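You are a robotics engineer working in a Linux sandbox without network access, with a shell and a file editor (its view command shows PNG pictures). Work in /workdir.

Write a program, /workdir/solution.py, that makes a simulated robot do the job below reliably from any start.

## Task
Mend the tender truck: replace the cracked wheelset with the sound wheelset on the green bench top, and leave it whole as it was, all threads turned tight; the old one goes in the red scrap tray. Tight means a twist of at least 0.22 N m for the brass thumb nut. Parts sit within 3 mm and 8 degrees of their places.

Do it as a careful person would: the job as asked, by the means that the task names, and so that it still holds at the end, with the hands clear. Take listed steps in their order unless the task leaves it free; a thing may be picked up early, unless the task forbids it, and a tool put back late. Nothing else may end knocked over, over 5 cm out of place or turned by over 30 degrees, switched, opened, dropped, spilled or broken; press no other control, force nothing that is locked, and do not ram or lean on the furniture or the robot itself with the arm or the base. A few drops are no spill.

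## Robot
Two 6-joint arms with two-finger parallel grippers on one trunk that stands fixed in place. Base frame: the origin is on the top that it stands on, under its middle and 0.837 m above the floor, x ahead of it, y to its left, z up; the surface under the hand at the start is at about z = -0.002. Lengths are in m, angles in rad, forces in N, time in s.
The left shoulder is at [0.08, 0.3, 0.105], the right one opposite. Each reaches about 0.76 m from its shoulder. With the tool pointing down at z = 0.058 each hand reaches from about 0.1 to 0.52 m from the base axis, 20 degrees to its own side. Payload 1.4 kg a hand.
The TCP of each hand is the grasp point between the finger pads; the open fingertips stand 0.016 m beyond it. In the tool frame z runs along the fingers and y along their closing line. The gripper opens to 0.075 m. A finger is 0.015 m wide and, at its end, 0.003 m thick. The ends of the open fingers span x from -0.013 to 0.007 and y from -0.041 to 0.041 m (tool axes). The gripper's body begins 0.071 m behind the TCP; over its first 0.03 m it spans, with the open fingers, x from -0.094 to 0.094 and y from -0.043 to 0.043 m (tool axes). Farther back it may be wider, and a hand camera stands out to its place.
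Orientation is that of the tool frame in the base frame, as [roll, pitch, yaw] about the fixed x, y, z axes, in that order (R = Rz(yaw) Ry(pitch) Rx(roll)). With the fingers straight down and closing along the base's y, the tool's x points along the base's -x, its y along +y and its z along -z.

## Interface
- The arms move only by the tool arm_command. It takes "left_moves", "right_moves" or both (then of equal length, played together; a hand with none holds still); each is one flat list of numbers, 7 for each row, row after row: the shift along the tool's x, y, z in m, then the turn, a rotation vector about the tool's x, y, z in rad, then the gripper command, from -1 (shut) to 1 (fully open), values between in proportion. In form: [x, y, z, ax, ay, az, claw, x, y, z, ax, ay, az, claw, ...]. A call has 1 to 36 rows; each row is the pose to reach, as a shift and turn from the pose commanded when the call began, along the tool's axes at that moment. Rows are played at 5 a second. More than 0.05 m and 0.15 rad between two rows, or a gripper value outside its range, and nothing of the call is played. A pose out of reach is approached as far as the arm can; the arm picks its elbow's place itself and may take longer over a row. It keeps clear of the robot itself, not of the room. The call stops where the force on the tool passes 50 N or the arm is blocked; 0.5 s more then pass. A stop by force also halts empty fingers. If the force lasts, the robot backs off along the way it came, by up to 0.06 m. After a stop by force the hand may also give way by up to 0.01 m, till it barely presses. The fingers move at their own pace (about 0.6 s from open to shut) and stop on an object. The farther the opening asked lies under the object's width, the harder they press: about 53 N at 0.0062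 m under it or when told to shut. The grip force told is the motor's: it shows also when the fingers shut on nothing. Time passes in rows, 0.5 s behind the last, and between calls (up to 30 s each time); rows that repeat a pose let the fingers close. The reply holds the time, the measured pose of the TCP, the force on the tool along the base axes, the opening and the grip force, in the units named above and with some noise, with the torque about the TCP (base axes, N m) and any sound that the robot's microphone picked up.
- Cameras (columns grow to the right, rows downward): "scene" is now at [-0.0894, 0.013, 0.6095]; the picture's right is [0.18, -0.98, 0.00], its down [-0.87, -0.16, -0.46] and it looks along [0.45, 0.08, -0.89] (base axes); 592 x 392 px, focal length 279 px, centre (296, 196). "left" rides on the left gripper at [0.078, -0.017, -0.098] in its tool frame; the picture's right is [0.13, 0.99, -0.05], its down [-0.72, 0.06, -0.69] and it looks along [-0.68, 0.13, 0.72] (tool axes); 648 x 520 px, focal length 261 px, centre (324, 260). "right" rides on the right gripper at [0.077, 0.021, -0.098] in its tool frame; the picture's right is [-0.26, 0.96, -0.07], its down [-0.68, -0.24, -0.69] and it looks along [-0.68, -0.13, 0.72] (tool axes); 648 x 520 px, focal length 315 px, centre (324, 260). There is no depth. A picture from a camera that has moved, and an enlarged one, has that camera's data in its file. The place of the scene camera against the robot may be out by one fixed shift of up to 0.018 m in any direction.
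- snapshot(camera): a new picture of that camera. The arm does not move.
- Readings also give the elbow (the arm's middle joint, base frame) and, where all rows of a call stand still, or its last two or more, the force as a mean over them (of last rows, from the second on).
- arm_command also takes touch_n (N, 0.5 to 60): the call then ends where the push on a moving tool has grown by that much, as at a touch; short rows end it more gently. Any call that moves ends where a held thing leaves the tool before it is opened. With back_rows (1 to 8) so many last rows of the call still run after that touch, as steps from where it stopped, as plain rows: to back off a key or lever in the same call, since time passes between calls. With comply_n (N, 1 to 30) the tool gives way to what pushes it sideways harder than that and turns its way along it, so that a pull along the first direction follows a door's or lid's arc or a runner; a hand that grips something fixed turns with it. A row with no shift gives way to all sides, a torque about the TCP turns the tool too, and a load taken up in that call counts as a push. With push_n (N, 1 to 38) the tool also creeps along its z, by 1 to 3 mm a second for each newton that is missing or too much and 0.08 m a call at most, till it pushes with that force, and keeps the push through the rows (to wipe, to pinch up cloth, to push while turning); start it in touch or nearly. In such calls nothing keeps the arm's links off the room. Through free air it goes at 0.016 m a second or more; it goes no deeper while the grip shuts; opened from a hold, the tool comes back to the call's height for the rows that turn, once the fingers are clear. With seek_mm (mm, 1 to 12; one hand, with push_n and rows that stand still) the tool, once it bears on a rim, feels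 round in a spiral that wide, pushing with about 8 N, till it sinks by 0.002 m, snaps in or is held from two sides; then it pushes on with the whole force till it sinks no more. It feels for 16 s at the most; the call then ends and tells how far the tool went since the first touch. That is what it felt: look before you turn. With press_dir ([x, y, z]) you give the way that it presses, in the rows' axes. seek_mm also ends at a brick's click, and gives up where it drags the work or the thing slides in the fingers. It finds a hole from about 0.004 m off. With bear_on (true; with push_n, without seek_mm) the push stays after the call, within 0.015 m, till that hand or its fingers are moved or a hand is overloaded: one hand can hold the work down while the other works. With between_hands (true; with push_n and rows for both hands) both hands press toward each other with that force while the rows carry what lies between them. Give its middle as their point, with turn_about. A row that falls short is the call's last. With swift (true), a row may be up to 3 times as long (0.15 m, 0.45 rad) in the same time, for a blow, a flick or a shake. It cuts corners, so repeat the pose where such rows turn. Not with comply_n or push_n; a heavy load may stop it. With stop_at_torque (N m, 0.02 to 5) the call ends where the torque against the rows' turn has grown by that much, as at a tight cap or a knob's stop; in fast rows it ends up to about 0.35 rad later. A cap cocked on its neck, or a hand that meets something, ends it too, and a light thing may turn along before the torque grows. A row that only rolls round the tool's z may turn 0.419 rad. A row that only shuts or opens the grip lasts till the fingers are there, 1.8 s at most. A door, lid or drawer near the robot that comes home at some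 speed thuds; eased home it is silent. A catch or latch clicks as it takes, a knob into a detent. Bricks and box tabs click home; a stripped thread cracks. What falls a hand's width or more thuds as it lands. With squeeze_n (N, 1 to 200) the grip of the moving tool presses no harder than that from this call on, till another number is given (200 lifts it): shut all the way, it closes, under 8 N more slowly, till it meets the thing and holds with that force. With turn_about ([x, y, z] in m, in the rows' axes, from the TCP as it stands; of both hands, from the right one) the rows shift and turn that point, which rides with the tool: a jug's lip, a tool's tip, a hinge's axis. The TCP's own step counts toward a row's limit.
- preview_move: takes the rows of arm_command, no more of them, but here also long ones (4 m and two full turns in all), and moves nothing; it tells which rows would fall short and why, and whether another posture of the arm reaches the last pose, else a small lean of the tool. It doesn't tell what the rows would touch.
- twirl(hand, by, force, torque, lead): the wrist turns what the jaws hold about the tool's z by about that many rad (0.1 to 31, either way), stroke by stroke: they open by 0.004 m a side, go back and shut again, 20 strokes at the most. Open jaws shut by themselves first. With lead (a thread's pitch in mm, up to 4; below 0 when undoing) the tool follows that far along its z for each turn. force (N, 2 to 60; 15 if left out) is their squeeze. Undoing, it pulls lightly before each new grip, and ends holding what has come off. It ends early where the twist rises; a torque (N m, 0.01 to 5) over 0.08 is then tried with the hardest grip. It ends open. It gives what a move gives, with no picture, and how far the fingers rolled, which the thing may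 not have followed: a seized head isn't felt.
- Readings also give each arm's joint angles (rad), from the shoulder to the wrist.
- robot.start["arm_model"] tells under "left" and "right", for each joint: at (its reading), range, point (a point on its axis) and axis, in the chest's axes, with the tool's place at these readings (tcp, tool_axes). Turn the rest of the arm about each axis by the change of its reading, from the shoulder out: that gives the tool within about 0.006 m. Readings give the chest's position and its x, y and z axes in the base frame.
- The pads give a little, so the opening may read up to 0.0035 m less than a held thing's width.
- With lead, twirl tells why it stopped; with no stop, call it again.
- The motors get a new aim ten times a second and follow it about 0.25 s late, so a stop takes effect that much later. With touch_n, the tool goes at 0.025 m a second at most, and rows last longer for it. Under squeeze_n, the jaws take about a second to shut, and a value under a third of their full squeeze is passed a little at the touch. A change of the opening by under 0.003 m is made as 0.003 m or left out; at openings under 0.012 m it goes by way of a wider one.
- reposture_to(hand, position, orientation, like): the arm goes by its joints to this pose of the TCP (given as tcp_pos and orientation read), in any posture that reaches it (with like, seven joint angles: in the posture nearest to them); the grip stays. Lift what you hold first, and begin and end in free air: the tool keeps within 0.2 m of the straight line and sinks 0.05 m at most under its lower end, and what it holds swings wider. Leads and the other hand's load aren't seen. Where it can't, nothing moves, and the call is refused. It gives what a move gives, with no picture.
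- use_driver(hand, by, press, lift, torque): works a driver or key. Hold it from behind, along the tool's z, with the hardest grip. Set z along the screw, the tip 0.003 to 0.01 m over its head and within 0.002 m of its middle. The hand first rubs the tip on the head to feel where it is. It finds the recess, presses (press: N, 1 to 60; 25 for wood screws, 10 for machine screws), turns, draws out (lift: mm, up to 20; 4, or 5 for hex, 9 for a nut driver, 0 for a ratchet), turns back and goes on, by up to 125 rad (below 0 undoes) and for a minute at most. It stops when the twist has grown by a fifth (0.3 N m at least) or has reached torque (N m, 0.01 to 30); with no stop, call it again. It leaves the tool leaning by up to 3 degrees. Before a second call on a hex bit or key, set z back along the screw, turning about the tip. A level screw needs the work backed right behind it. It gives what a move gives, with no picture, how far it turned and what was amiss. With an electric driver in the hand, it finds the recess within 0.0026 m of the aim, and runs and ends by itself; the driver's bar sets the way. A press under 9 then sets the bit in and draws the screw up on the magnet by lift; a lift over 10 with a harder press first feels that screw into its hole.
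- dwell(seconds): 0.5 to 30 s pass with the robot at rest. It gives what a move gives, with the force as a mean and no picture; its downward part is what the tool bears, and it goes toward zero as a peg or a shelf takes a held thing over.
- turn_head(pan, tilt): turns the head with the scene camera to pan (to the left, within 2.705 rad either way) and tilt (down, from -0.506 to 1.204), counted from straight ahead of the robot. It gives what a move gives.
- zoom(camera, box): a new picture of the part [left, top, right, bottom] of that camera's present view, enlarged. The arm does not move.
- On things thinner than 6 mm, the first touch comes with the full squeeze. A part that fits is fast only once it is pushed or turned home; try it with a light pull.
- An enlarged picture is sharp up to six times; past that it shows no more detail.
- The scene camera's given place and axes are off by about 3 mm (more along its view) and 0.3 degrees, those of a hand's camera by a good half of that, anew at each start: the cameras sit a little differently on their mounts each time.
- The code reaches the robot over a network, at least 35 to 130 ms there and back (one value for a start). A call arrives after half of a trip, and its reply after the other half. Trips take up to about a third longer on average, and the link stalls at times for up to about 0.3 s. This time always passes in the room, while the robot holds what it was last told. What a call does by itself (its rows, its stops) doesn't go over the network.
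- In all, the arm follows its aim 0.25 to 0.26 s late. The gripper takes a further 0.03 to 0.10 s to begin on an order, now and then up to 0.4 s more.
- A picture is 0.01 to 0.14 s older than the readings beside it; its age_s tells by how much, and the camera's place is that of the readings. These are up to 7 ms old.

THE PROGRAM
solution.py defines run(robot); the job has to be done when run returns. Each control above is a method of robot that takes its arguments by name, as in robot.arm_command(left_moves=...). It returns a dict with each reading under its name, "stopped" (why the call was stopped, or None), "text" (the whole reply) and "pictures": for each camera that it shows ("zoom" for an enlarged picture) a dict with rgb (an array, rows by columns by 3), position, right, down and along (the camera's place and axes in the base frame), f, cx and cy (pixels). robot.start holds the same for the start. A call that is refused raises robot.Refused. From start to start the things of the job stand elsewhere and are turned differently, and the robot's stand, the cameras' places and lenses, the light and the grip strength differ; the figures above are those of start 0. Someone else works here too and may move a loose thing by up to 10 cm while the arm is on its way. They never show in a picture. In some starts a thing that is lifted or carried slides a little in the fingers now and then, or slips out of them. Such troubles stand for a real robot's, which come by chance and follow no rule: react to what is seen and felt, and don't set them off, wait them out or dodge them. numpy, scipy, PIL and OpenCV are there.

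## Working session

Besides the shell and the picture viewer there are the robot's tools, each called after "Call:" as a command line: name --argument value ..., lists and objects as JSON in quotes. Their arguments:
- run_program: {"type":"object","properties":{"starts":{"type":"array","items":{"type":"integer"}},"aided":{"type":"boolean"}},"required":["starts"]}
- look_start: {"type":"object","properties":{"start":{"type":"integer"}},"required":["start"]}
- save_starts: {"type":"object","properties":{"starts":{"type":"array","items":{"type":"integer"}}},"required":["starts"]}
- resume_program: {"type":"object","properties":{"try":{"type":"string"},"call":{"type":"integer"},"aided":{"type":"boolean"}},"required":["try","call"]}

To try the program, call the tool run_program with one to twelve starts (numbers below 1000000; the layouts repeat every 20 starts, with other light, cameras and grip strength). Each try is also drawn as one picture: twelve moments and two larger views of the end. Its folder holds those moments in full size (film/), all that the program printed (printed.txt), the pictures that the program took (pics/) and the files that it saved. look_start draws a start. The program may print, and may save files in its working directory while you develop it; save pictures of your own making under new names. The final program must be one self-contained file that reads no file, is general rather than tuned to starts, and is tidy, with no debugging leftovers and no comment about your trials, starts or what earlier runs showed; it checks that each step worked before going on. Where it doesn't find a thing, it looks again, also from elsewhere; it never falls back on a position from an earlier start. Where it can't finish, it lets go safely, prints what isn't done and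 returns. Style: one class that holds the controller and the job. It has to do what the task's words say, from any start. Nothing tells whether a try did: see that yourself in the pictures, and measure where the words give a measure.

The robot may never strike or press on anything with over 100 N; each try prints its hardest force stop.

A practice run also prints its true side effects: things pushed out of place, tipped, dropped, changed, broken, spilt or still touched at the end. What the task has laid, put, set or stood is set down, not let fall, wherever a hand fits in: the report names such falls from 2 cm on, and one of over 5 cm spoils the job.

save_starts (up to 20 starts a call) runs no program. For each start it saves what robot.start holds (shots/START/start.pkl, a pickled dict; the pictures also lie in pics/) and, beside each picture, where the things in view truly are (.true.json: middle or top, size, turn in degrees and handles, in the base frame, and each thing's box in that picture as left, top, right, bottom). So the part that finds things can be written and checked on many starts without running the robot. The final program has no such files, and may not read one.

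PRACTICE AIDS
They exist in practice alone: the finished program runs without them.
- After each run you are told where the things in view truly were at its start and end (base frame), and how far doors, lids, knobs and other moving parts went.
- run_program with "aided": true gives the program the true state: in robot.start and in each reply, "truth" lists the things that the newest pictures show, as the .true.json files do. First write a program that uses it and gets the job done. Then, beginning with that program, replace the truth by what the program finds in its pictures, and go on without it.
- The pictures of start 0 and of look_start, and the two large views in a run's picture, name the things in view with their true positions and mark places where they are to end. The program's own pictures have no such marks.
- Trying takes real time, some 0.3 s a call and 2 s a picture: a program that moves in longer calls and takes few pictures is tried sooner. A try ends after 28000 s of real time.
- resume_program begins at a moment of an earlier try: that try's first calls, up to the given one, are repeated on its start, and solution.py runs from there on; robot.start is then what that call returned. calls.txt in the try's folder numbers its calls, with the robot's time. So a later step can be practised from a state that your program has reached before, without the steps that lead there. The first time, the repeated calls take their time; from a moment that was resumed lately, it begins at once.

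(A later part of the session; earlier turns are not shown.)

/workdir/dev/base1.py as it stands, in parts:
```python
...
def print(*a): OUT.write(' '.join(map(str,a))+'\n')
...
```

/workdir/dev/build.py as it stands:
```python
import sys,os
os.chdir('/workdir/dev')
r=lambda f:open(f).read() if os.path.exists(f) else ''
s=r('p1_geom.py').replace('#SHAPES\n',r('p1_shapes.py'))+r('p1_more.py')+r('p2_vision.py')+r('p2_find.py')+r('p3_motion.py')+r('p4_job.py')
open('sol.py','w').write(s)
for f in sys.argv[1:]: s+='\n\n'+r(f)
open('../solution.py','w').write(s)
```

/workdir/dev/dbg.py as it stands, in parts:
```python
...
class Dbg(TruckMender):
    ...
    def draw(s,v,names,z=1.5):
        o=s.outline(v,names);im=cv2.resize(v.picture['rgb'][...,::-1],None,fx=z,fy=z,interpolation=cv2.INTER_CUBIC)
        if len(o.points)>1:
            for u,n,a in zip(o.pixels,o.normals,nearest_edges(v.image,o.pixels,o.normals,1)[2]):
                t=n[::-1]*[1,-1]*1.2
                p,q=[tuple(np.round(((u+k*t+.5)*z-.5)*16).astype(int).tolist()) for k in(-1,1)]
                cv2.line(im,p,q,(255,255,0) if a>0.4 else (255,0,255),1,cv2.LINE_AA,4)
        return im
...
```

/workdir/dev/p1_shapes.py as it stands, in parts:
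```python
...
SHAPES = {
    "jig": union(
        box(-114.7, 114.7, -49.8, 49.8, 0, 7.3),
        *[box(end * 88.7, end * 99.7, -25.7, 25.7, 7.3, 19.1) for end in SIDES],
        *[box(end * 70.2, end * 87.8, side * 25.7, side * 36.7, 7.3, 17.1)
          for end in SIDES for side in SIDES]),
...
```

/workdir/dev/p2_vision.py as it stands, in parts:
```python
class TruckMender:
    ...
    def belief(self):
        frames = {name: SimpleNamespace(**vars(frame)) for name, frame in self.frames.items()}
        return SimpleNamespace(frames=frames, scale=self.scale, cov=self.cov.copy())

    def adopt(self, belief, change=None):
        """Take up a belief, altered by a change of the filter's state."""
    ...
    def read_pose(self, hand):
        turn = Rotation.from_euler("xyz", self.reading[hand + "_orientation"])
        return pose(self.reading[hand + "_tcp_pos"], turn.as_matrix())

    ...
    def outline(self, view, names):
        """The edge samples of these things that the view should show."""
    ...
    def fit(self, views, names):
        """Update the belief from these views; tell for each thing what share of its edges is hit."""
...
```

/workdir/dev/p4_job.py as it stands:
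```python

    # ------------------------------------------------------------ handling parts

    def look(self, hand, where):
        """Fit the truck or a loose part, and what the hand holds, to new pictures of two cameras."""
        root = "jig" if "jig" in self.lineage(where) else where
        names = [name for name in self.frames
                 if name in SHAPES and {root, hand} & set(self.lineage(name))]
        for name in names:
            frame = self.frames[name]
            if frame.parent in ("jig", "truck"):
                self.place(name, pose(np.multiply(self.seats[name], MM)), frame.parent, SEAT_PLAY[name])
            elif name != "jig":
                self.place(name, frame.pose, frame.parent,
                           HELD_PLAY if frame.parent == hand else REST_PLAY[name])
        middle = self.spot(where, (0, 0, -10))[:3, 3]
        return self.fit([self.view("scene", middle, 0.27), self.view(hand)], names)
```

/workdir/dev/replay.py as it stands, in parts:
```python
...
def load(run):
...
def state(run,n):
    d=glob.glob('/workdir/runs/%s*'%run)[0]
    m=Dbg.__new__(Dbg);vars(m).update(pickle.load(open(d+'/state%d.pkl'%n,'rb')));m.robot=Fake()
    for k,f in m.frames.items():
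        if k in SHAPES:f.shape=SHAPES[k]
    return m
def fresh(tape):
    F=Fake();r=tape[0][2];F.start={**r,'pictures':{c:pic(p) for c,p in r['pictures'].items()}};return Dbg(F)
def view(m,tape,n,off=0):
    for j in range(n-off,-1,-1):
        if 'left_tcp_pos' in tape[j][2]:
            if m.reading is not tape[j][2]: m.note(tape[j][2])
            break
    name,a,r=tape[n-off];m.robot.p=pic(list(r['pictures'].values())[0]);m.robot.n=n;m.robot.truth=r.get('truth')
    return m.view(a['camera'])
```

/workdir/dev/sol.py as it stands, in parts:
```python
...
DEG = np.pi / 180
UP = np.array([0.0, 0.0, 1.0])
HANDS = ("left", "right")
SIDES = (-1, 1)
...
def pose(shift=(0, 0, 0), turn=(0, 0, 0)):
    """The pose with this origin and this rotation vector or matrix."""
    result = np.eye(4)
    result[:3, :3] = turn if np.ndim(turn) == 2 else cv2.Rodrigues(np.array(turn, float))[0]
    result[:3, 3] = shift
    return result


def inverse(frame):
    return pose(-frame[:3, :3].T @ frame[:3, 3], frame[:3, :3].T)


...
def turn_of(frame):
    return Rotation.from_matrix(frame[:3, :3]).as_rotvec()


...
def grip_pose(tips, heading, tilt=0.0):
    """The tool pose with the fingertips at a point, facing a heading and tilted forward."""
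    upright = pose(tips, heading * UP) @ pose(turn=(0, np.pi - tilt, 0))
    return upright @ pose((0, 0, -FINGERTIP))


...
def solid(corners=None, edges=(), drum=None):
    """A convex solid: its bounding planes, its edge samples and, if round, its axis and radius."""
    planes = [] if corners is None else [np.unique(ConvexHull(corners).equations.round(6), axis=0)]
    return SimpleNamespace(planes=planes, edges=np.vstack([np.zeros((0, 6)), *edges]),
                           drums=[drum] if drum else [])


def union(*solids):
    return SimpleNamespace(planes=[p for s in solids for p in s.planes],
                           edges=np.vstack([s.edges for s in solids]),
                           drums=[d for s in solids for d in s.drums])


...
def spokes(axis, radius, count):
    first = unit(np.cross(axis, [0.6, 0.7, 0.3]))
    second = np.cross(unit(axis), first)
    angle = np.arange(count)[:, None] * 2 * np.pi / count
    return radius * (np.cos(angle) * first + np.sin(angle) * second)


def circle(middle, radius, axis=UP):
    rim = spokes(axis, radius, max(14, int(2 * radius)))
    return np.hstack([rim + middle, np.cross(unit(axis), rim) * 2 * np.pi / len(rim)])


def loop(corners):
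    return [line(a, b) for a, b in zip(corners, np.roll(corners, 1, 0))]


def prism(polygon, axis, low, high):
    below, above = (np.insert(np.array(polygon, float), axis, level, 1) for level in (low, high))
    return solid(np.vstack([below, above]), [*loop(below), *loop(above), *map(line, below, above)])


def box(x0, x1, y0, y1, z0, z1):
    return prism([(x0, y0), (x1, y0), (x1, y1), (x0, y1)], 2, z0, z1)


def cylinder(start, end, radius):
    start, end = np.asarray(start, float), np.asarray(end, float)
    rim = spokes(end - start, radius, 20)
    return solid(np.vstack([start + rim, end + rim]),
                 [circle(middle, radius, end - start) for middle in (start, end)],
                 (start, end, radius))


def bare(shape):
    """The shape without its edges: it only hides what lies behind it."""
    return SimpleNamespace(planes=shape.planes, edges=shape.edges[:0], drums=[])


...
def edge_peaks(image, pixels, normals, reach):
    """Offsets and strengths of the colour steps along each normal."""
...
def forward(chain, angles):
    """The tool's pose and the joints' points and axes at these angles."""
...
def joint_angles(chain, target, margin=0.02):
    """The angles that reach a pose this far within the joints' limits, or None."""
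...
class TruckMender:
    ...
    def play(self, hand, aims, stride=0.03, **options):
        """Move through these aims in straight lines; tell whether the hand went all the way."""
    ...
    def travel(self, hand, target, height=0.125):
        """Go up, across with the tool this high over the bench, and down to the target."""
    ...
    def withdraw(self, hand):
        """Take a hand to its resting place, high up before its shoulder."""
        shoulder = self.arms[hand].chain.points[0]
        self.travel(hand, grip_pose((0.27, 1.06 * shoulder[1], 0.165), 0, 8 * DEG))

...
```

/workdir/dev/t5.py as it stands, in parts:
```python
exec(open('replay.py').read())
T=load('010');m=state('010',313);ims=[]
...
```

View /tmp/a.png

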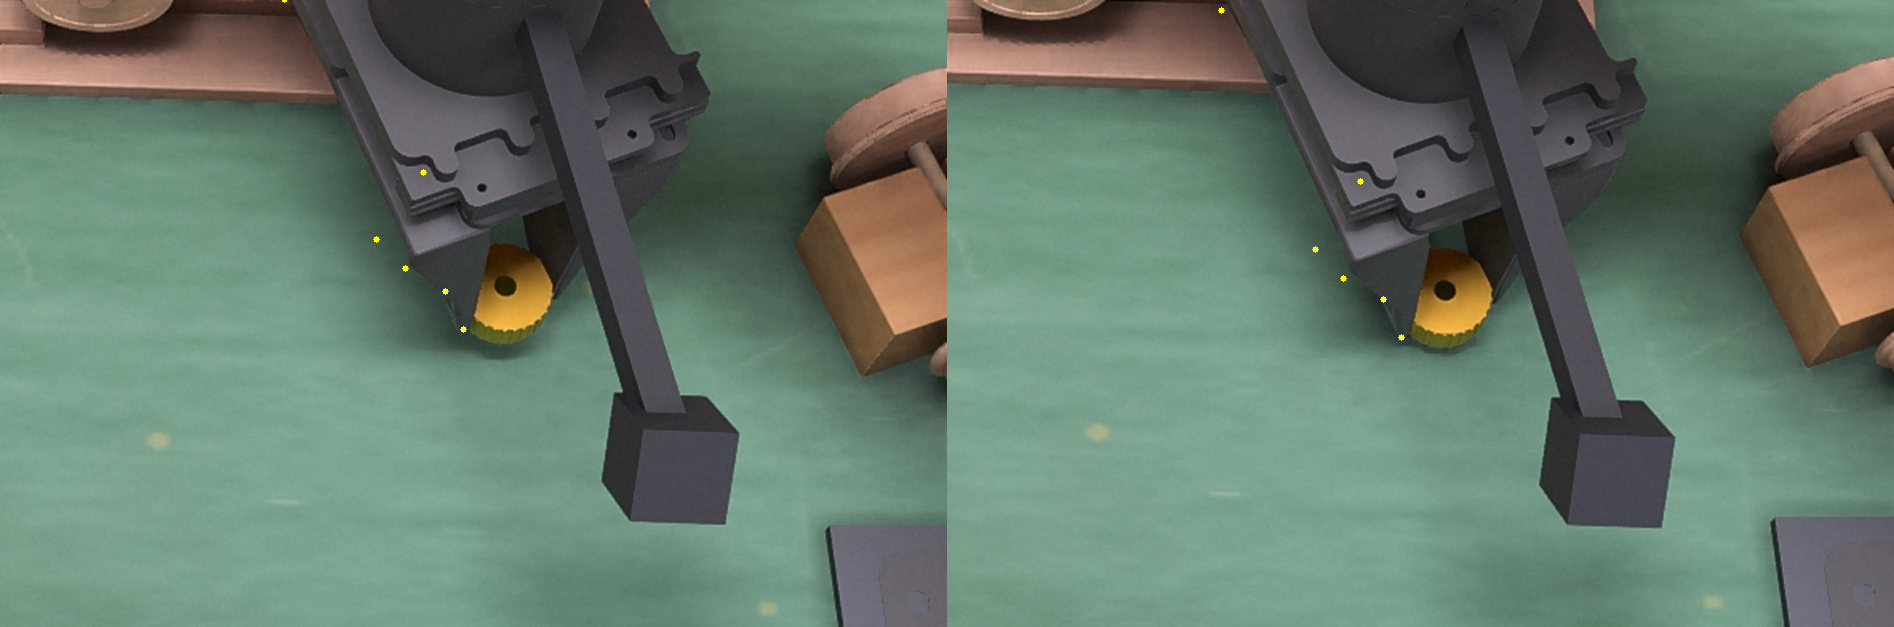

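```bash
cd /workdir/dev
cat > t6.py <<'E'
exec(open('replay.py').read())
Dbg.DRAW=False;log=lambda *a:None
T=load('010');m=state('010',346)
P=dict(sr=3,sh=17.5,st=19,tr=1.8,dr=2.5,dh=4.5,dt=6,dtr=1.5,dx=20,bx=26,si=17,so=25,n0=49.7,n1=58.3,nd=-8.4,top=70,bot=88,dz=-40,wx=20,w0=-32,w1=-10,ar=3)
FIX={}
_line=line
def mk(P):
    g=SimpleNamespace(**P)
    def peg(x,r,h,t,tr):return union(cylinder((x,0,0),(x,0,h),r),solid(np.vstack([spokes(UP,r,12)+(x,0,h),spokes(UP,tr,12)+(x,0,t)]),[circle((x,0,t),tr)]))
    return union(box(-88,88,-25,25,-48.2,g.dz),box(-g.bx,g.bx,-g.si,g.si,g.dz,0),
      *[box(-g.n0,g.n0,s*g.si,s*g.so,g.nd,0) for s in SIDES],
      *[bare(box(-60,60,s*g.si,s*g.so,g.dz,g.nd)) for s in SIDES],
      *[prism([(e*g.n1,g.dz),(e*g.bot,g.dz),(e*g.top,0),(e*g.n1,0)],1,s*g.si,s*g.so) for s in SIDES for e in SIDES],
      *[solid(edges=loop([(-g.wx,y,g.w0),(g.wx,y,g.w0),(g.wx,y,g.w1),(-g.wx,y,g.w1)])) for y in(-g.so,g.so)],
      peg(0,g.sr,g.sh,g.st,g.tr),*[peg(s*g.dx,g.dr,g.dh,g.dt,g.dtr) for s in SIDES])
names=['jig','truck','cracked','sound'];m.seats['cracked']=(54,3,-5.4);V=[]
m.frames['truck'].shape=SHAPES['truck']=mk(P)
for n in(349,353,357,361,365):
    vs=[view(m,T,n-1,280),view(m,T,n,280),view(m,T,n+1,280)]
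    q=m.fit(vs,names);print(np.round(list(q.values()),2));V.append((m.belief(),vs))
def score(P,w):
    S=mk(P);tot=0
    for b,vs in V:
        m.adopt(b);m.frames['truck'].shape=S;v=vs[2];o=m.outline(v,['truck']);off,st=edge_peaks(v.image,o.pixels,o.normals,5)
        tot+=((np.clip((st-1.5)/8,0,1)*np.exp(-.5*(off/w)**2)).max(1)-.15)@o.lengths
    return tot
for w,steps in((1.5,(-1.2,-.6,0,.6,1.2)),(1,(-.5,-.25,0,.25,.5)),(.7,(-.2,-.1,0,.1,.2))):
    for k in P:
        if k=='ar':continue
        P[k]=round(P[k]+max(steps,key=lambda d:score({**P,k:P[k]+d},w)),2)
    print(P)
ims=[]
for b,vs in V[:4]:
    m.adopt(b);m.frames['truck'].shape=mk(P);ims.append(m.draw(vs[2],names,1.5))
cv2.imwrite('/tmp/a.png',np.vstack([np.hstack(ims[:2]),np.hstack(ims[2:])]))
E
OMP_NUM_THREADS=1 python3 t6.py
```

```text
[0.88 0.6  0.71 0.75]
[0.9  0.6  0.67 0.72]
[0.87 0.6  0.69 0.71]
[0.89 0.6  0.72 0.76]
[0.88 0.59 0.66 0.72]
{'sr': 3, 'sh': 17.5, 'st': 19, 'tr': 1.8, 'dr': 2.5, 'dh': 5.1, 'dt': 6.6, 'dtr': 1.5, 'dx': 20, 'bx': 26, 'si': 17, 'so': 25, 'n0': 50.9, 'n1': 57.1, 'nd': -9.6, 'top': 71.2, 'bot': 86.8, 'dz': -38.8, 'wx': 20, 'w0': -32, 'w1': -9.4, 'ar': 3}
{'sr': 3, 'sh': 17.5, 'st': 19.25, 'tr': 2.05, 'dr': 2.5, 'dh': 4.85, 'dt': 6.6, 'dtr': 1.5, 'dx': 20, 'bx': 26, 'si': 17, 'so': 25, 'n0': 50.9, 'n1': 56.85, 'nd': -9.6, 'top': 71.7, 'bot': 86.3, 'dz': -38.3, 'wx': 20, 'w0': -32, 'w1': -9.65, 'ar': 3}
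{'sr': 3, 'sh': 17.7, 'st': 19.45, 'tr': 2.05, 'dr': 2.5, 'dh': 4.75, 'dt': 6.6, 'dtr': 1.4, 'dx': 20, 'bx': 25.9, 'si': 17.1, 'so': 24.9, 'n0': 50.9, 'n1': 56.75, 'nd': -9.8, 'top': 71.7, 'bot': 86.1, 'dz': -38.3, 'wx': 20.2, 'w0': -32.2, 'w1': -9.85, 'ar': 3}
```

View /tmp/a.png

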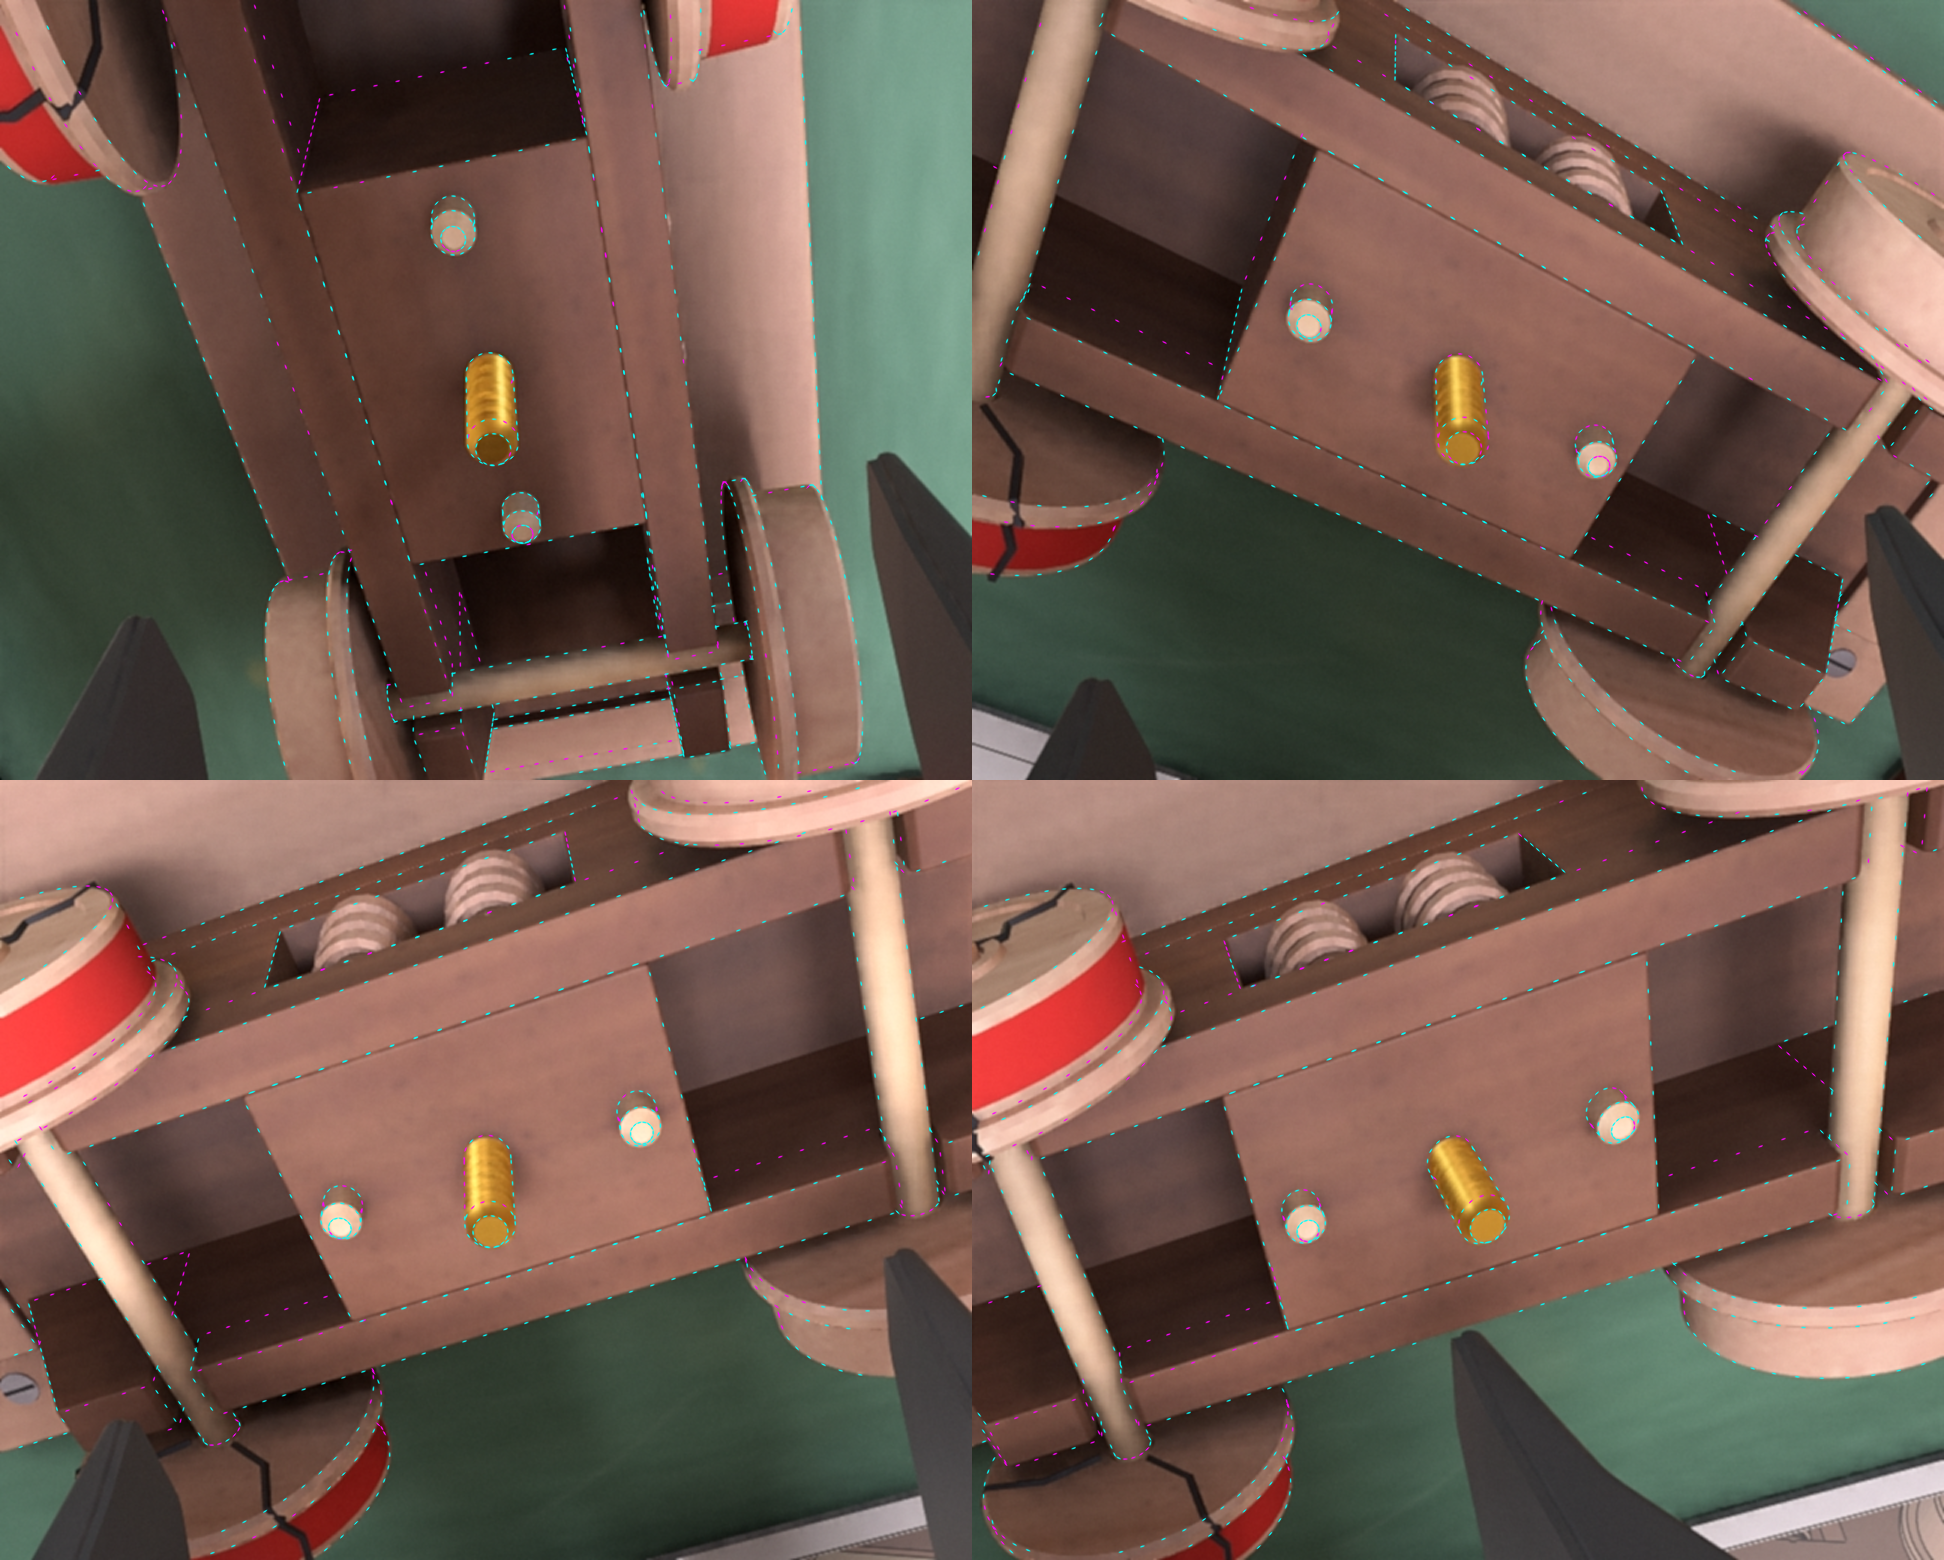

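```bash
cd /workdir/dev; cat > t7.py <<'E'
exec(open('replay.py').read())
T=load('008');m=fresh(T);h='right';a=m.arms[h];aim=a.aim;pq=pa=None
def ik(P):
    q=joint_angles(a.chain,P,-.3)
    for _ in range(2):
        t,p,x=forward(a.chain,q);q=q+np.linalg.solve(np.hstack([np.cross(x,t[:3,3]-p),x]).T,np.r_[(P-t)[:3,3],turn_of(P@inverse(t))])
    return q
f=lambda v:' '.join('%6.1f'%x for x in v*1e3)
for i,(n,k,r) in enumerate(T):
    if h+'_moves' in k:
        mv=k[h+'_moves'];aim=aim@pose(mv[-7:-4],mv[-4:-1]);m.reading=r;q,qa=ik(m.read_pose(h)),ik(aim)
        if pq is not None and i<66:print('%3d'%i,'cmd',f(qa-pa),'| moved',f(q-pq),'| off',f(q-qa))
        pq,pa=q,qa
E
OMP_NUM_THREADS=1 python3 t7.py
```

```text
 14 cmd  836.5  538.5 -340.4  -58.9   11.0  976.6 | moved  834.1  526.0 -335.6  -58.5    4.7  970.4 | off   -2.9   -5.8    3.2    3.8   -4.1   -7.2
 17 cmd    0.0    0.0    0.0    0.0    0.0    0.0 | moved    0.2    0.4   -1.3   -1.9    0.3    8.2 | off   -2.7   -5.4    1.9    1.9   -3.8    1.1
 18 cmd   15.1  -18.6  119.9 -141.8  -17.1  -23.0 | moved   15.4   -5.8  109.9 -133.2   -8.6  -19.6 | off   -2.4    7.4   -8.1   10.5    4.6    4.5
 21 cmd    0.8    5.1   55.7  -64.1   -0.7   -0.7 | moved   -0.2    1.8   56.8  -65.2   -3.0   -3.1 | off   -3.4    4.1   -7.0    9.3    2.3    2.1
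 22 cmd    3.2    0.9    0.0   -1.0    0.1    3.2 | moved    4.2   -1.8    1.9   -5.8    0.5    0.1 | off   -2.4    1.3   -5.1    4.6    2.6   -1.0
 23 cmd    0.3   -1.4    3.2   -1.8    0.0    0.3 | moved    0.1    1.0    4.7   -0.1   -0.5    0.2 | off   -2.5    3.8   -3.6    6.3    2.1   -1.1
 24 cmd   -0.0    2.0   -5.9    3.9   -0.0   -0.0 | moved    1.2    0.5   -1.2    2.2    1.3    1.1 | off   -1.3    2.3    1.2    4.6    3.4    0.1
 25 cmd   -0.5    2.7   -6.6    3.9   -0.0   -0.5 | moved   -0.4    0.1    0.3   -0.4   -0.0   -0.4 | off   -1.2   -0.4    8.1    0.3    3.4    0.2
 26 cmd   -0.2    2.7   -6.9    4.2   -0.0   -0.2 | moved   -1.7    1.2   -9.0    4.3   -0.4   -0.8 | off   -2.8   -1.9    5.9    0.4    3.0   -0.4
 29 cmd    0.6   -0.2    3.1   -2.1    0.1    1.4 | moved    0.4   -1.1    1.0   -2.1   -0.5   -0.6 | off   -3.0   -2.8    3.8    0.5    2.4   -2.4
 30 cmd    0.6   -1.9    5.0   -3.1    0.0    0.6 | moved   -0.2   -0.2    0.7   -0.5   -0.0   -0.2 | off   -3.7   -1.1   -0.5    3.1    2.4   -3.2
 31 cmd    0.7   -1.7    4.5   -2.7    0.0    0.7 | moved    2.6    1.3    0.7    0.1    0.6    1.6 | off   -1.9    2.0   -4.3    6.0    2.9   -2.3
 32 cmd   -1.1   -1.1    1.6   -0.5   -0.0   -1.1 | moved   -0.6   -0.8    1.4   -0.7   -0.0   -0.6 | off   -1.3    2.3   -4.4    5.8    3.0   -1.8
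 33 cmd    0.0    0.0    0.0    0.0    0.0    0.0 | moved    0.3   -3.7    7.2   -6.3    0.3    0.3 | off   -1.0   -1.5    2.8   -0.5    3.2   -1.5
 34 cmd  102.8   67.8  -99.9   30.6    4.5 -897.3 | moved   98.6   65.8  -95.2   24.8    0.2 -887.5 | off   -5.2   -3.5    7.5   -6.3   -1.1    8.2
 35 cmd  101.1  -74.7  105.8  -32.1    4.6 -899.0 | moved   98.5  -64.1   86.7  -23.7   -4.4 -901.5 | off   -7.7    7.2  -11.6    2.2  -10.1    5.8
 38 cmd    0.0    0.0    0.0    0.0    0.0    0.0 | moved    3.8   -0.8    5.7   -0.9    8.2   -2.6 | off   -4.0    6.3   -5.9    1.3   -1.8    3.3
 39 cmd -203.8    6.9   -5.9    1.5   -9.1 1796.4 | moved -197.9   10.7   -4.6    1.1   -9.0 1783.7 | off    1.9   10.0   -4.6    0.8   -1.8   -9.4
 42 cmd   -5.6   -2.7   -1.0    1.6    1.7   -1.1 | moved   -6.8  -10.2    7.0   -3.9    0.8    4.1 | off    0.8    2.6    3.3   -4.6   -2.7   -4.1
 43 cmd   -1.4   -0.5   -4.4    4.9   -0.1   -1.4 | moved   -0.5    0.4   -1.0    2.2    1.3    0.5 | off    1.7    3.4    6.7   -7.4   -1.4   -2.2
 44 cmd   -0.6    0.2   -5.1    4.9   -0.0   -0.6 | moved   -1.5    0.7   -0.6    1.2   -1.6   -1.4 | off    0.8    3.9   11.2  -11.0   -2.9   -3.1
 45 cmd    0.1    0.7   -5.7    5.0    0.0    0.1 | moved   -0.4    0.8   -4.0    6.0   -0.2    0.6 | off    0.4    4.0   12.8  -10.0   -3.1   -2.5
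 46 cmd    0.2    2.0   -5.0    2.9    0.0    0.2 | moved    0.7   -0.5   -7.5    3.9    1.8   -0.4 | off    0.9    1.5   10.3   -9.0   -1.4   -3.1
 47 cmd    0.3   -0.7    4.8   -4.1    0.0    0.3 | moved    0.8   -0.2   -0.5   -0.9   -1.3    0.8 | off    1.3    2.0    5.0   -5.8   -2.7   -2.6
 48 cmd    0.0    0.0    0.0    0.0    0.0    0.0 | moved   -1.0    1.8   -2.0    5.3    1.6   -1.0 | off    0.3    3.9    3.1   -0.5   -1.0   -3.6
 49 cmd  102.8   68.0 -100.0   30.6    4.7 -897.3 | moved   99.4   65.8  -95.1   23.2   -1.2 -882.9 | off   -3.1    1.7    8.0   -7.9   -6.9   10.8
 50 cmd  100.9  -75.5  107.2  -32.5    4.8 -899.2 | moved  104.1  -75.1   99.3  -33.1    0.0 -904.6 | off    0.2    2.1    0.2   -8.5  -11.6    5.4
 53 cmd    0.0    0.0    0.0    0.0    0.0    0.0 | moved   -1.9    1.4   -0.5    2.0    0.2   -4.0 | off   -1.8    3.5   -0.3   -6.5  -11.4    1.4
 54 cmd -203.7    7.5   -7.2    1.9   -9.5 1796.6 | moved -200.6   11.0  -10.6   13.6    0.1 1791.6 | off    1.3    7.0   -3.7    5.2   -1.9   -3.6
 57 cmd   -3.0   -3.6    9.3   -7.2   -3.1   -2.4 | moved   -0.6   -3.6   12.3   -8.6    1.4    0.3 | off    3.7    7.1   -0.7    3.8    2.6   -0.8
 58 cmd   -0.8    0.7   -3.0    2.4   -0.0   -0.8 | moved   -0.7   -0.5    0.7   -0.2    0.0    1.3 | off    3.8    5.8    3.0    1.2    2.6    1.3
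 59 cmd   -0.3    0.9   -3.3    2.4   -0.0   -0.3 | moved   -3.5    2.6   -4.8    5.1   -0.3   -1.5 | off    0.6    7.5    1.5    3.9    2.4    0.1
 60 cmd    2.3    0.7   -1.8    1.1    0.1    2.3 | moved    1.0   -0.5   -2.8   -0.4   -0.4    1.0 | off   -0.7    6.4    0.6    2.5    1.9   -1.2
 61 cmd    1.3   -1.6    3.9   -2.3    0.1    1.3 | moved    1.8   -0.1   -0.0   -0.5    0.8   -0.2 | off   -0.2    7.9   -3.4    4.3    2.6   -2.7
 62 cmd    0.0    0.0    0.0    0.0    0.0    0.0 | moved    0.8   -3.5    4.5   -4.1   -2.5    0.8 | off    0.5    4.4    1.1    0.2    0.1   -1.9
 63 cmd  103.0   67.8 -100.0   30.6    4.9 -897.1 | moved  100.8   65.3  -97.7   23.8    0.5 -887.5 | off   -1.6    2.0    3.4   -6.6   -4.3    7.7
 64 cmd  101.1  -75.4  106.6  -32.3    5.0 -899.0 | moved   96.3  -67.4   90.7  -23.8   -9.8 -898.4 | off   -6.4   10.0  -12.5    1.9  -19.1    8.4
```

```bash
cd /workdir/dev; cat > x5.py <<'E'
def trial(m):
    rg=np.random.default_rng(0);D=np.array([3.5,8,-12,11,5,5])*1e-3
    for h in HANDS:
        a=m.arms[h];sg=1 if h=='right' else -1
        T=grip_pose((.2,-sg*.04,.13),sg*np.pi/2);m.travel(h,T)
        for name,seq in(('none',[]),('fast',2.6*(-.8)**np.arange(7)),('slow',np.repeat(1.8*(-.75)**np.arange(5),2))):
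            E=[]
            for k in range(7):
                G=pose(rg.normal(size=3)*.002)@T@pose(turn=rg.normal(size=3)*.01);q=joint_angles(a.chain,G);F=inverse(forward(a.chain,q)[0])
                m.play(h,[G@F@forward(a.chain,q+s*D)[0] for s in seq]+[G]);E.append(np.r_[(a.read-G)[:3,3]*1e3,turn_of(a.read@inverse(G))/DEG])
            print(h,name,np.mean(E,0).round(1),np.std(E,0).round(2))
        m.withdraw(h)
E
python3 build.py dbg.py x5.py
```

```text
(no output)
```

Call:
run_program --starts '[1,2,4]' --aided true

```text
start 1: the program ran to its end; ended at 102 s after 46 calls; force stops 0; side effects: none; picture: runs/011_start1/film.png
truly, at the start (base frame, m): sound wheelset middle [0.285, 0.011, 0.046], turned -92.0 degrees; sound wheelset middle [0.177, -0.231, 0.024], turned -71.0 degrees; maple keeper plate middle [0.283, -0.043, 0.055], turned -92.0 degrees; brass thumb nut middle [0.283, -0.043, 0.067], turned -92.0 degrees; cracked wheelset middle [0.281, -0.096, 0.046], turned -92.0 degrees; red scrap tray top [0.294, 0.16, -0.001], turned -93.0 degrees; tender truck leaflet middle [0.499, -0.14, 0.122], turned -93.0 degrees; round smokebox front middle [0.288, -0.427, 0.016], turned -80.0 degrees; red scrap tray middle [0.294, 0.16, 0.008], turned -93.0 degrees; notched wheelset holder middle [0.178, -0.231, 0.012], turned -71.0 degrees; walnut tender truck middle [0.283, -0.043, 0.036], turned -92.0 degrees; brass bell middle [0.161, -0.466, 0.02], turned -92.0 degrees; tall oak dome middle [0.159, -0.517, 0.024], turned -92.0 degrees; long dowel-hole holder middle [0.158, -0.539, 0.003], turned -92.0 degrees; red headlamp middle [0.157, -0.568, 0.019], turned -2.0 degrees; banded locomotive boiler middle [0.284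, -0.655, 0.047], turned -92.0 degrees
truly, at the end (base frame, m): sound wheelset middle [0.285, 0.011, 0.046], turned -92.0 degrees; sound wheelset middle [0.177, -0.231, 0.024], turned -71.0 degrees; maple keeper plate middle [0.283, -0.043, 0.055], turned -92.0 degrees; brass thumb nut middle [0.283, -0.043, 0.067], turned -92.0 degrees; cracked wheelset middle [0.281, -0.096, 0.046], turned -92.0 degrees; red scrap tray top [0.294, 0.16, -0.001], turned -93.0 degrees; round smokebox front middle [0.288, -0.427, 0.016], turned -80.0 degrees; notched wheelset holder middle [0.178, -0.231, 0.012], turned -71.0 degrees; red scrap tray middle [0.294, 0.16, 0.008], turned -93.0 degrees; tender truck leaflet middle [0.499, -0.14, 0.122], turned -93.0 degrees; long dowel-hole holder middle [0.158, -0.539, 0.003], turned -92.0 degrees; walnut tender truck middle [0.283, -0.043, 0.036], turned -92.0 degrees; banded locomotive boiler middle [0.284, -0.655, 0.047], turned -92.0 degrees; locomotive boiler leaflet middle [0.536, -0.665, 0.122], turned -92.0 degrees
left none [-0.   0.4 -0.   0.1  0.1  0. ] [0.78 0.87 0.69 0.19 0.2  0.18]
left fast [ 0.1  0.4  0.1  0.1  0.  -0. ] [0.33 0.28 0.56 0.1  0.09 0.13]
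left slow [-0.1  0.5  0.2  0.1  0.1 -0. ] [0.38 0.41 0.59 0.1  0.14 0.11]
right none [ 0.1 -0.3 -0.7 -0.   0.  -0. ] [0.72 0.83 0.87 0.21 0.16 0.22]
right fast [ 0.3 -0.5  0.  -0.2  0.1  0.1] [0.38 0.31 0.66 0.12 0.09 0.07]
right slow [ 0.1 -0.4  0.5 -0.2  0.1  0.1] [0.41 0.42 0.52 0.11 0.16 0.12]

start 2: the program ran to its end; ended at 107 s after 46 calls; force stops 0; side effects: none; picture: runs/011_start2/film.png
truly, at the start (base frame, m): sound wheelset middle [0.332, 0.019, 0.051], turned -89.0 degrees; sound wheelset middle [0.362, -0.201, 0.028], turned -69.0 degrees; maple keeper plate middle [0.334, -0.037, 0.061], turned -89.0 degrees; brass thumb nut middle [0.334, -0.037, 0.073], turned -89.0 degrees; cracked wheelset middle [0.335, -0.093, 0.051], turned -89.0 degrees; red scrap tray top [0.327, 0.206, 0.003], turned -94.0 degrees; notched wheelset holder middle [0.362, -0.201, 0.016], turned -69.0 degrees; red scrap tray middle [0.327, 0.206, 0.012], turned -94.0 degrees; round smokebox front middle [0.459, -0.445, 0.025], turned -113.0 degrees; walnut tender truck middle [0.334, -0.037, 0.041], turned -89.0 degrees; brass bell middle [0.252, -0.549, 0.028], turned -125.0 degrees; tender truck leaflet middle [0.571, -0.025, 0.153], turned -78.0 degrees; tall oak dome middle [0.222, -0.593, 0.032], turned -125.0 degrees; long dowel-hole holder middle [0.208, -0.612, 0.008], turned -125.0 degrees; red headlamp middle [0.191, -0.636, 0.027], turned -35.0 degrees; locomotive boiler leaflet middle [0.614, -0.681, 0.153], turned -85.0 degrees
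truly, at the end (base frame, m): sound wheelset middle [0.332, 0.019, 0.051], turned -89.0 degrees; sound wheelset middle [0.362, -0.201, 0.028], turned -69.0 degrees; maple keeper plate middle [0.334, -0.037, 0.061], turned -89.0 degrees; brass thumb nut middle [0.334, -0.037, 0.073], turned -89.0 degrees; cracked wheelset middle [0.335, -0.093, 0.051], turned -89.0 degrees; red scrap tray top [0.327, 0.206, 0.003], turned -94.0 degrees; red scrap tray middle [0.327, 0.206, 0.012], turned -94.0 degrees; notched wheelset holder middle [0.362, -0.201, 0.016], turned -69.0 degrees; brass bell middle [0.252, -0.549, 0.028], turned -125.0 degrees; round smokebox front middle [0.459, -0.445, 0.025], turned -113.0 degrees; walnut tender truck middle [0.334, -0.037, 0.041], turned -89.0 degrees; long dowel-hole holder middle [0.208, -0.612, 0.008], turned -125.0 degrees; tender truck leaflet middle [0.571, -0.025, 0.153], turned -78.0 degrees
left none [ 0.6  0.6 -0.5  0.1 -0.1  0.2] [1.03 0.59 0.79 0.24 0.21 0.22]
left fast [ 0.3  0.4 -0.4  0.1 -0.   0. ] [0.3  0.39 0.26 0.08 0.06 0.13]
left slow [ 0.5  0.4 -0.2  0.2  0.1  0. ] [0.36 0.41 0.65 0.11 0.09 0.15]
right none [ 0.5 -0.6 -1.  -0.1 -0.  -0.1] [0.67 0.5  0.66 0.36 0.3  0.12]
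right fast [ 0.  -0.3 -0.5 -0.2 -0.   0. ] [0.3  0.42 0.21 0.09 0.08 0.07]
right slow [ 0.3 -0.1 -0.2 -0.2  0.   0. ] [0.43 0.48 0.49 0.06 0.09 0.12]

start 4: the program ran to its end; ended at 103 s after 46 calls; force stops 0; side effects: none; picture: runs/011_start4/film.png
truly, at the start (base frame, m): sound wheelset middle [0.253, 0.028, 0.047], turned -89.0 degrees; sound wheelset middle [0.219, -0.216, 0.025], turned 72.0 degrees; maple keeper plate middle [0.254, -0.026, 0.056], turned -89.0 degrees; brass thumb nut middle [0.254, -0.026, 0.068], turned -89.0 degrees; cracked wheelset middle [0.255, -0.079, 0.047], turned -89.0 degrees; red scrap tray top [0.234, 0.202, 0.0], turned -79.0 degrees; round smokebox front middle [0.296, -0.343, 0.018], turned -64.0 degrees; notched wheelset holder middle [0.219, -0.216, 0.013], turned -108.0 degrees; red scrap tray middle [0.234, 0.202, 0.008], turned -79.0 degrees; tall oak dome middle [0.179, -0.467, 0.026], turned -70.0 degrees; long dowel-hole holder middle [0.187, -0.488, 0.005], turned -70.0 degrees; tender truck leaflet middle [0.464, -0.092, 0.12], turned -90.0 degrees; walnut tender truck middle [0.254, -0.026, 0.038], turned -89.0 degrees; banded locomotive boiler middle [0.331, -0.614, 0.049], turned -96.0 degrees; locomotive boiler leaflet middle [0.542, -0.632, 0.12], turned -89.0 degrees
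truly, at the end (base frame, m): sound wheelset middle [0.253, 0.028, 0.047], turned -89.0 degrees; sound wheelset middle [0.219, -0.216, 0.025], turned 72.0 degrees; maple keeper plate middle [0.254, -0.026, 0.056], turned -89.0 degrees; brass thumb nut middle [0.254, -0.026, 0.068], turned -89.0 degrees; cracked wheelset middle [0.255, -0.079, 0.047], turned -89.0 degrees; red scrap tray top [0.234, 0.202, 0.0], turned -79.0 degrees; round smokebox front middle [0.296, -0.343, 0.018], turned -64.0 degrees; notched wheelset holder middle [0.219, -0.216, 0.013], turned -108.0 degrees; red scrap tray middle [0.234, 0.202, 0.008], turned -79.0 degrees; tall oak dome middle [0.179, -0.467, 0.026], turned -70.0 degrees; long dowel-hole holder middle [0.187, -0.488, 0.005], turned -70.0 degrees; red headlamp middle [0.197, -0.516, 0.021], turned 20.0 degrees; tender truck leaflet middle [0.464, -0.092, 0.12], turned -90.0 degrees; walnut tender truck middle [0.254, -0.026, 0.038], turned -89.0 degrees; banded locomotive boiler middle [0.331, -0.614, 0.049], turned -96.0 degrees; locomotive boiler leaflet middle [0.542, -0.632, 0.12], turned -89.0 degrees
left none [ 0.2  0.7 -0.5  0.1  0.   0.2] [0.72 0.77 0.63 0.17 0.21 0.24]
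left fast [ 0.2  0.5 -0.   0.1 -0.  -0. ] [0.27 0.46 0.48 0.05 0.09 0.08]
left slow [ 0.2  0.3 -0.1  0.1 -0.   0.1] [0.29 0.43 0.46 0.12 0.11 0.06]
right none [ 0.5  0.1 -1.2 -0.3  0.  -0. ] [0.57 0.51 1.21 0.25 0.2  0.12]
right fast [-0.1 -0.6 -0.4 -0.2 -0.   0.1] [0.32 0.53 0.34 0.09 0.08 0.11]
right slow [-0.  -0.8 -0.6 -0.3  0.  -0.1] [0.45 0.43 0.72 0.1  0.08 0.11]
```

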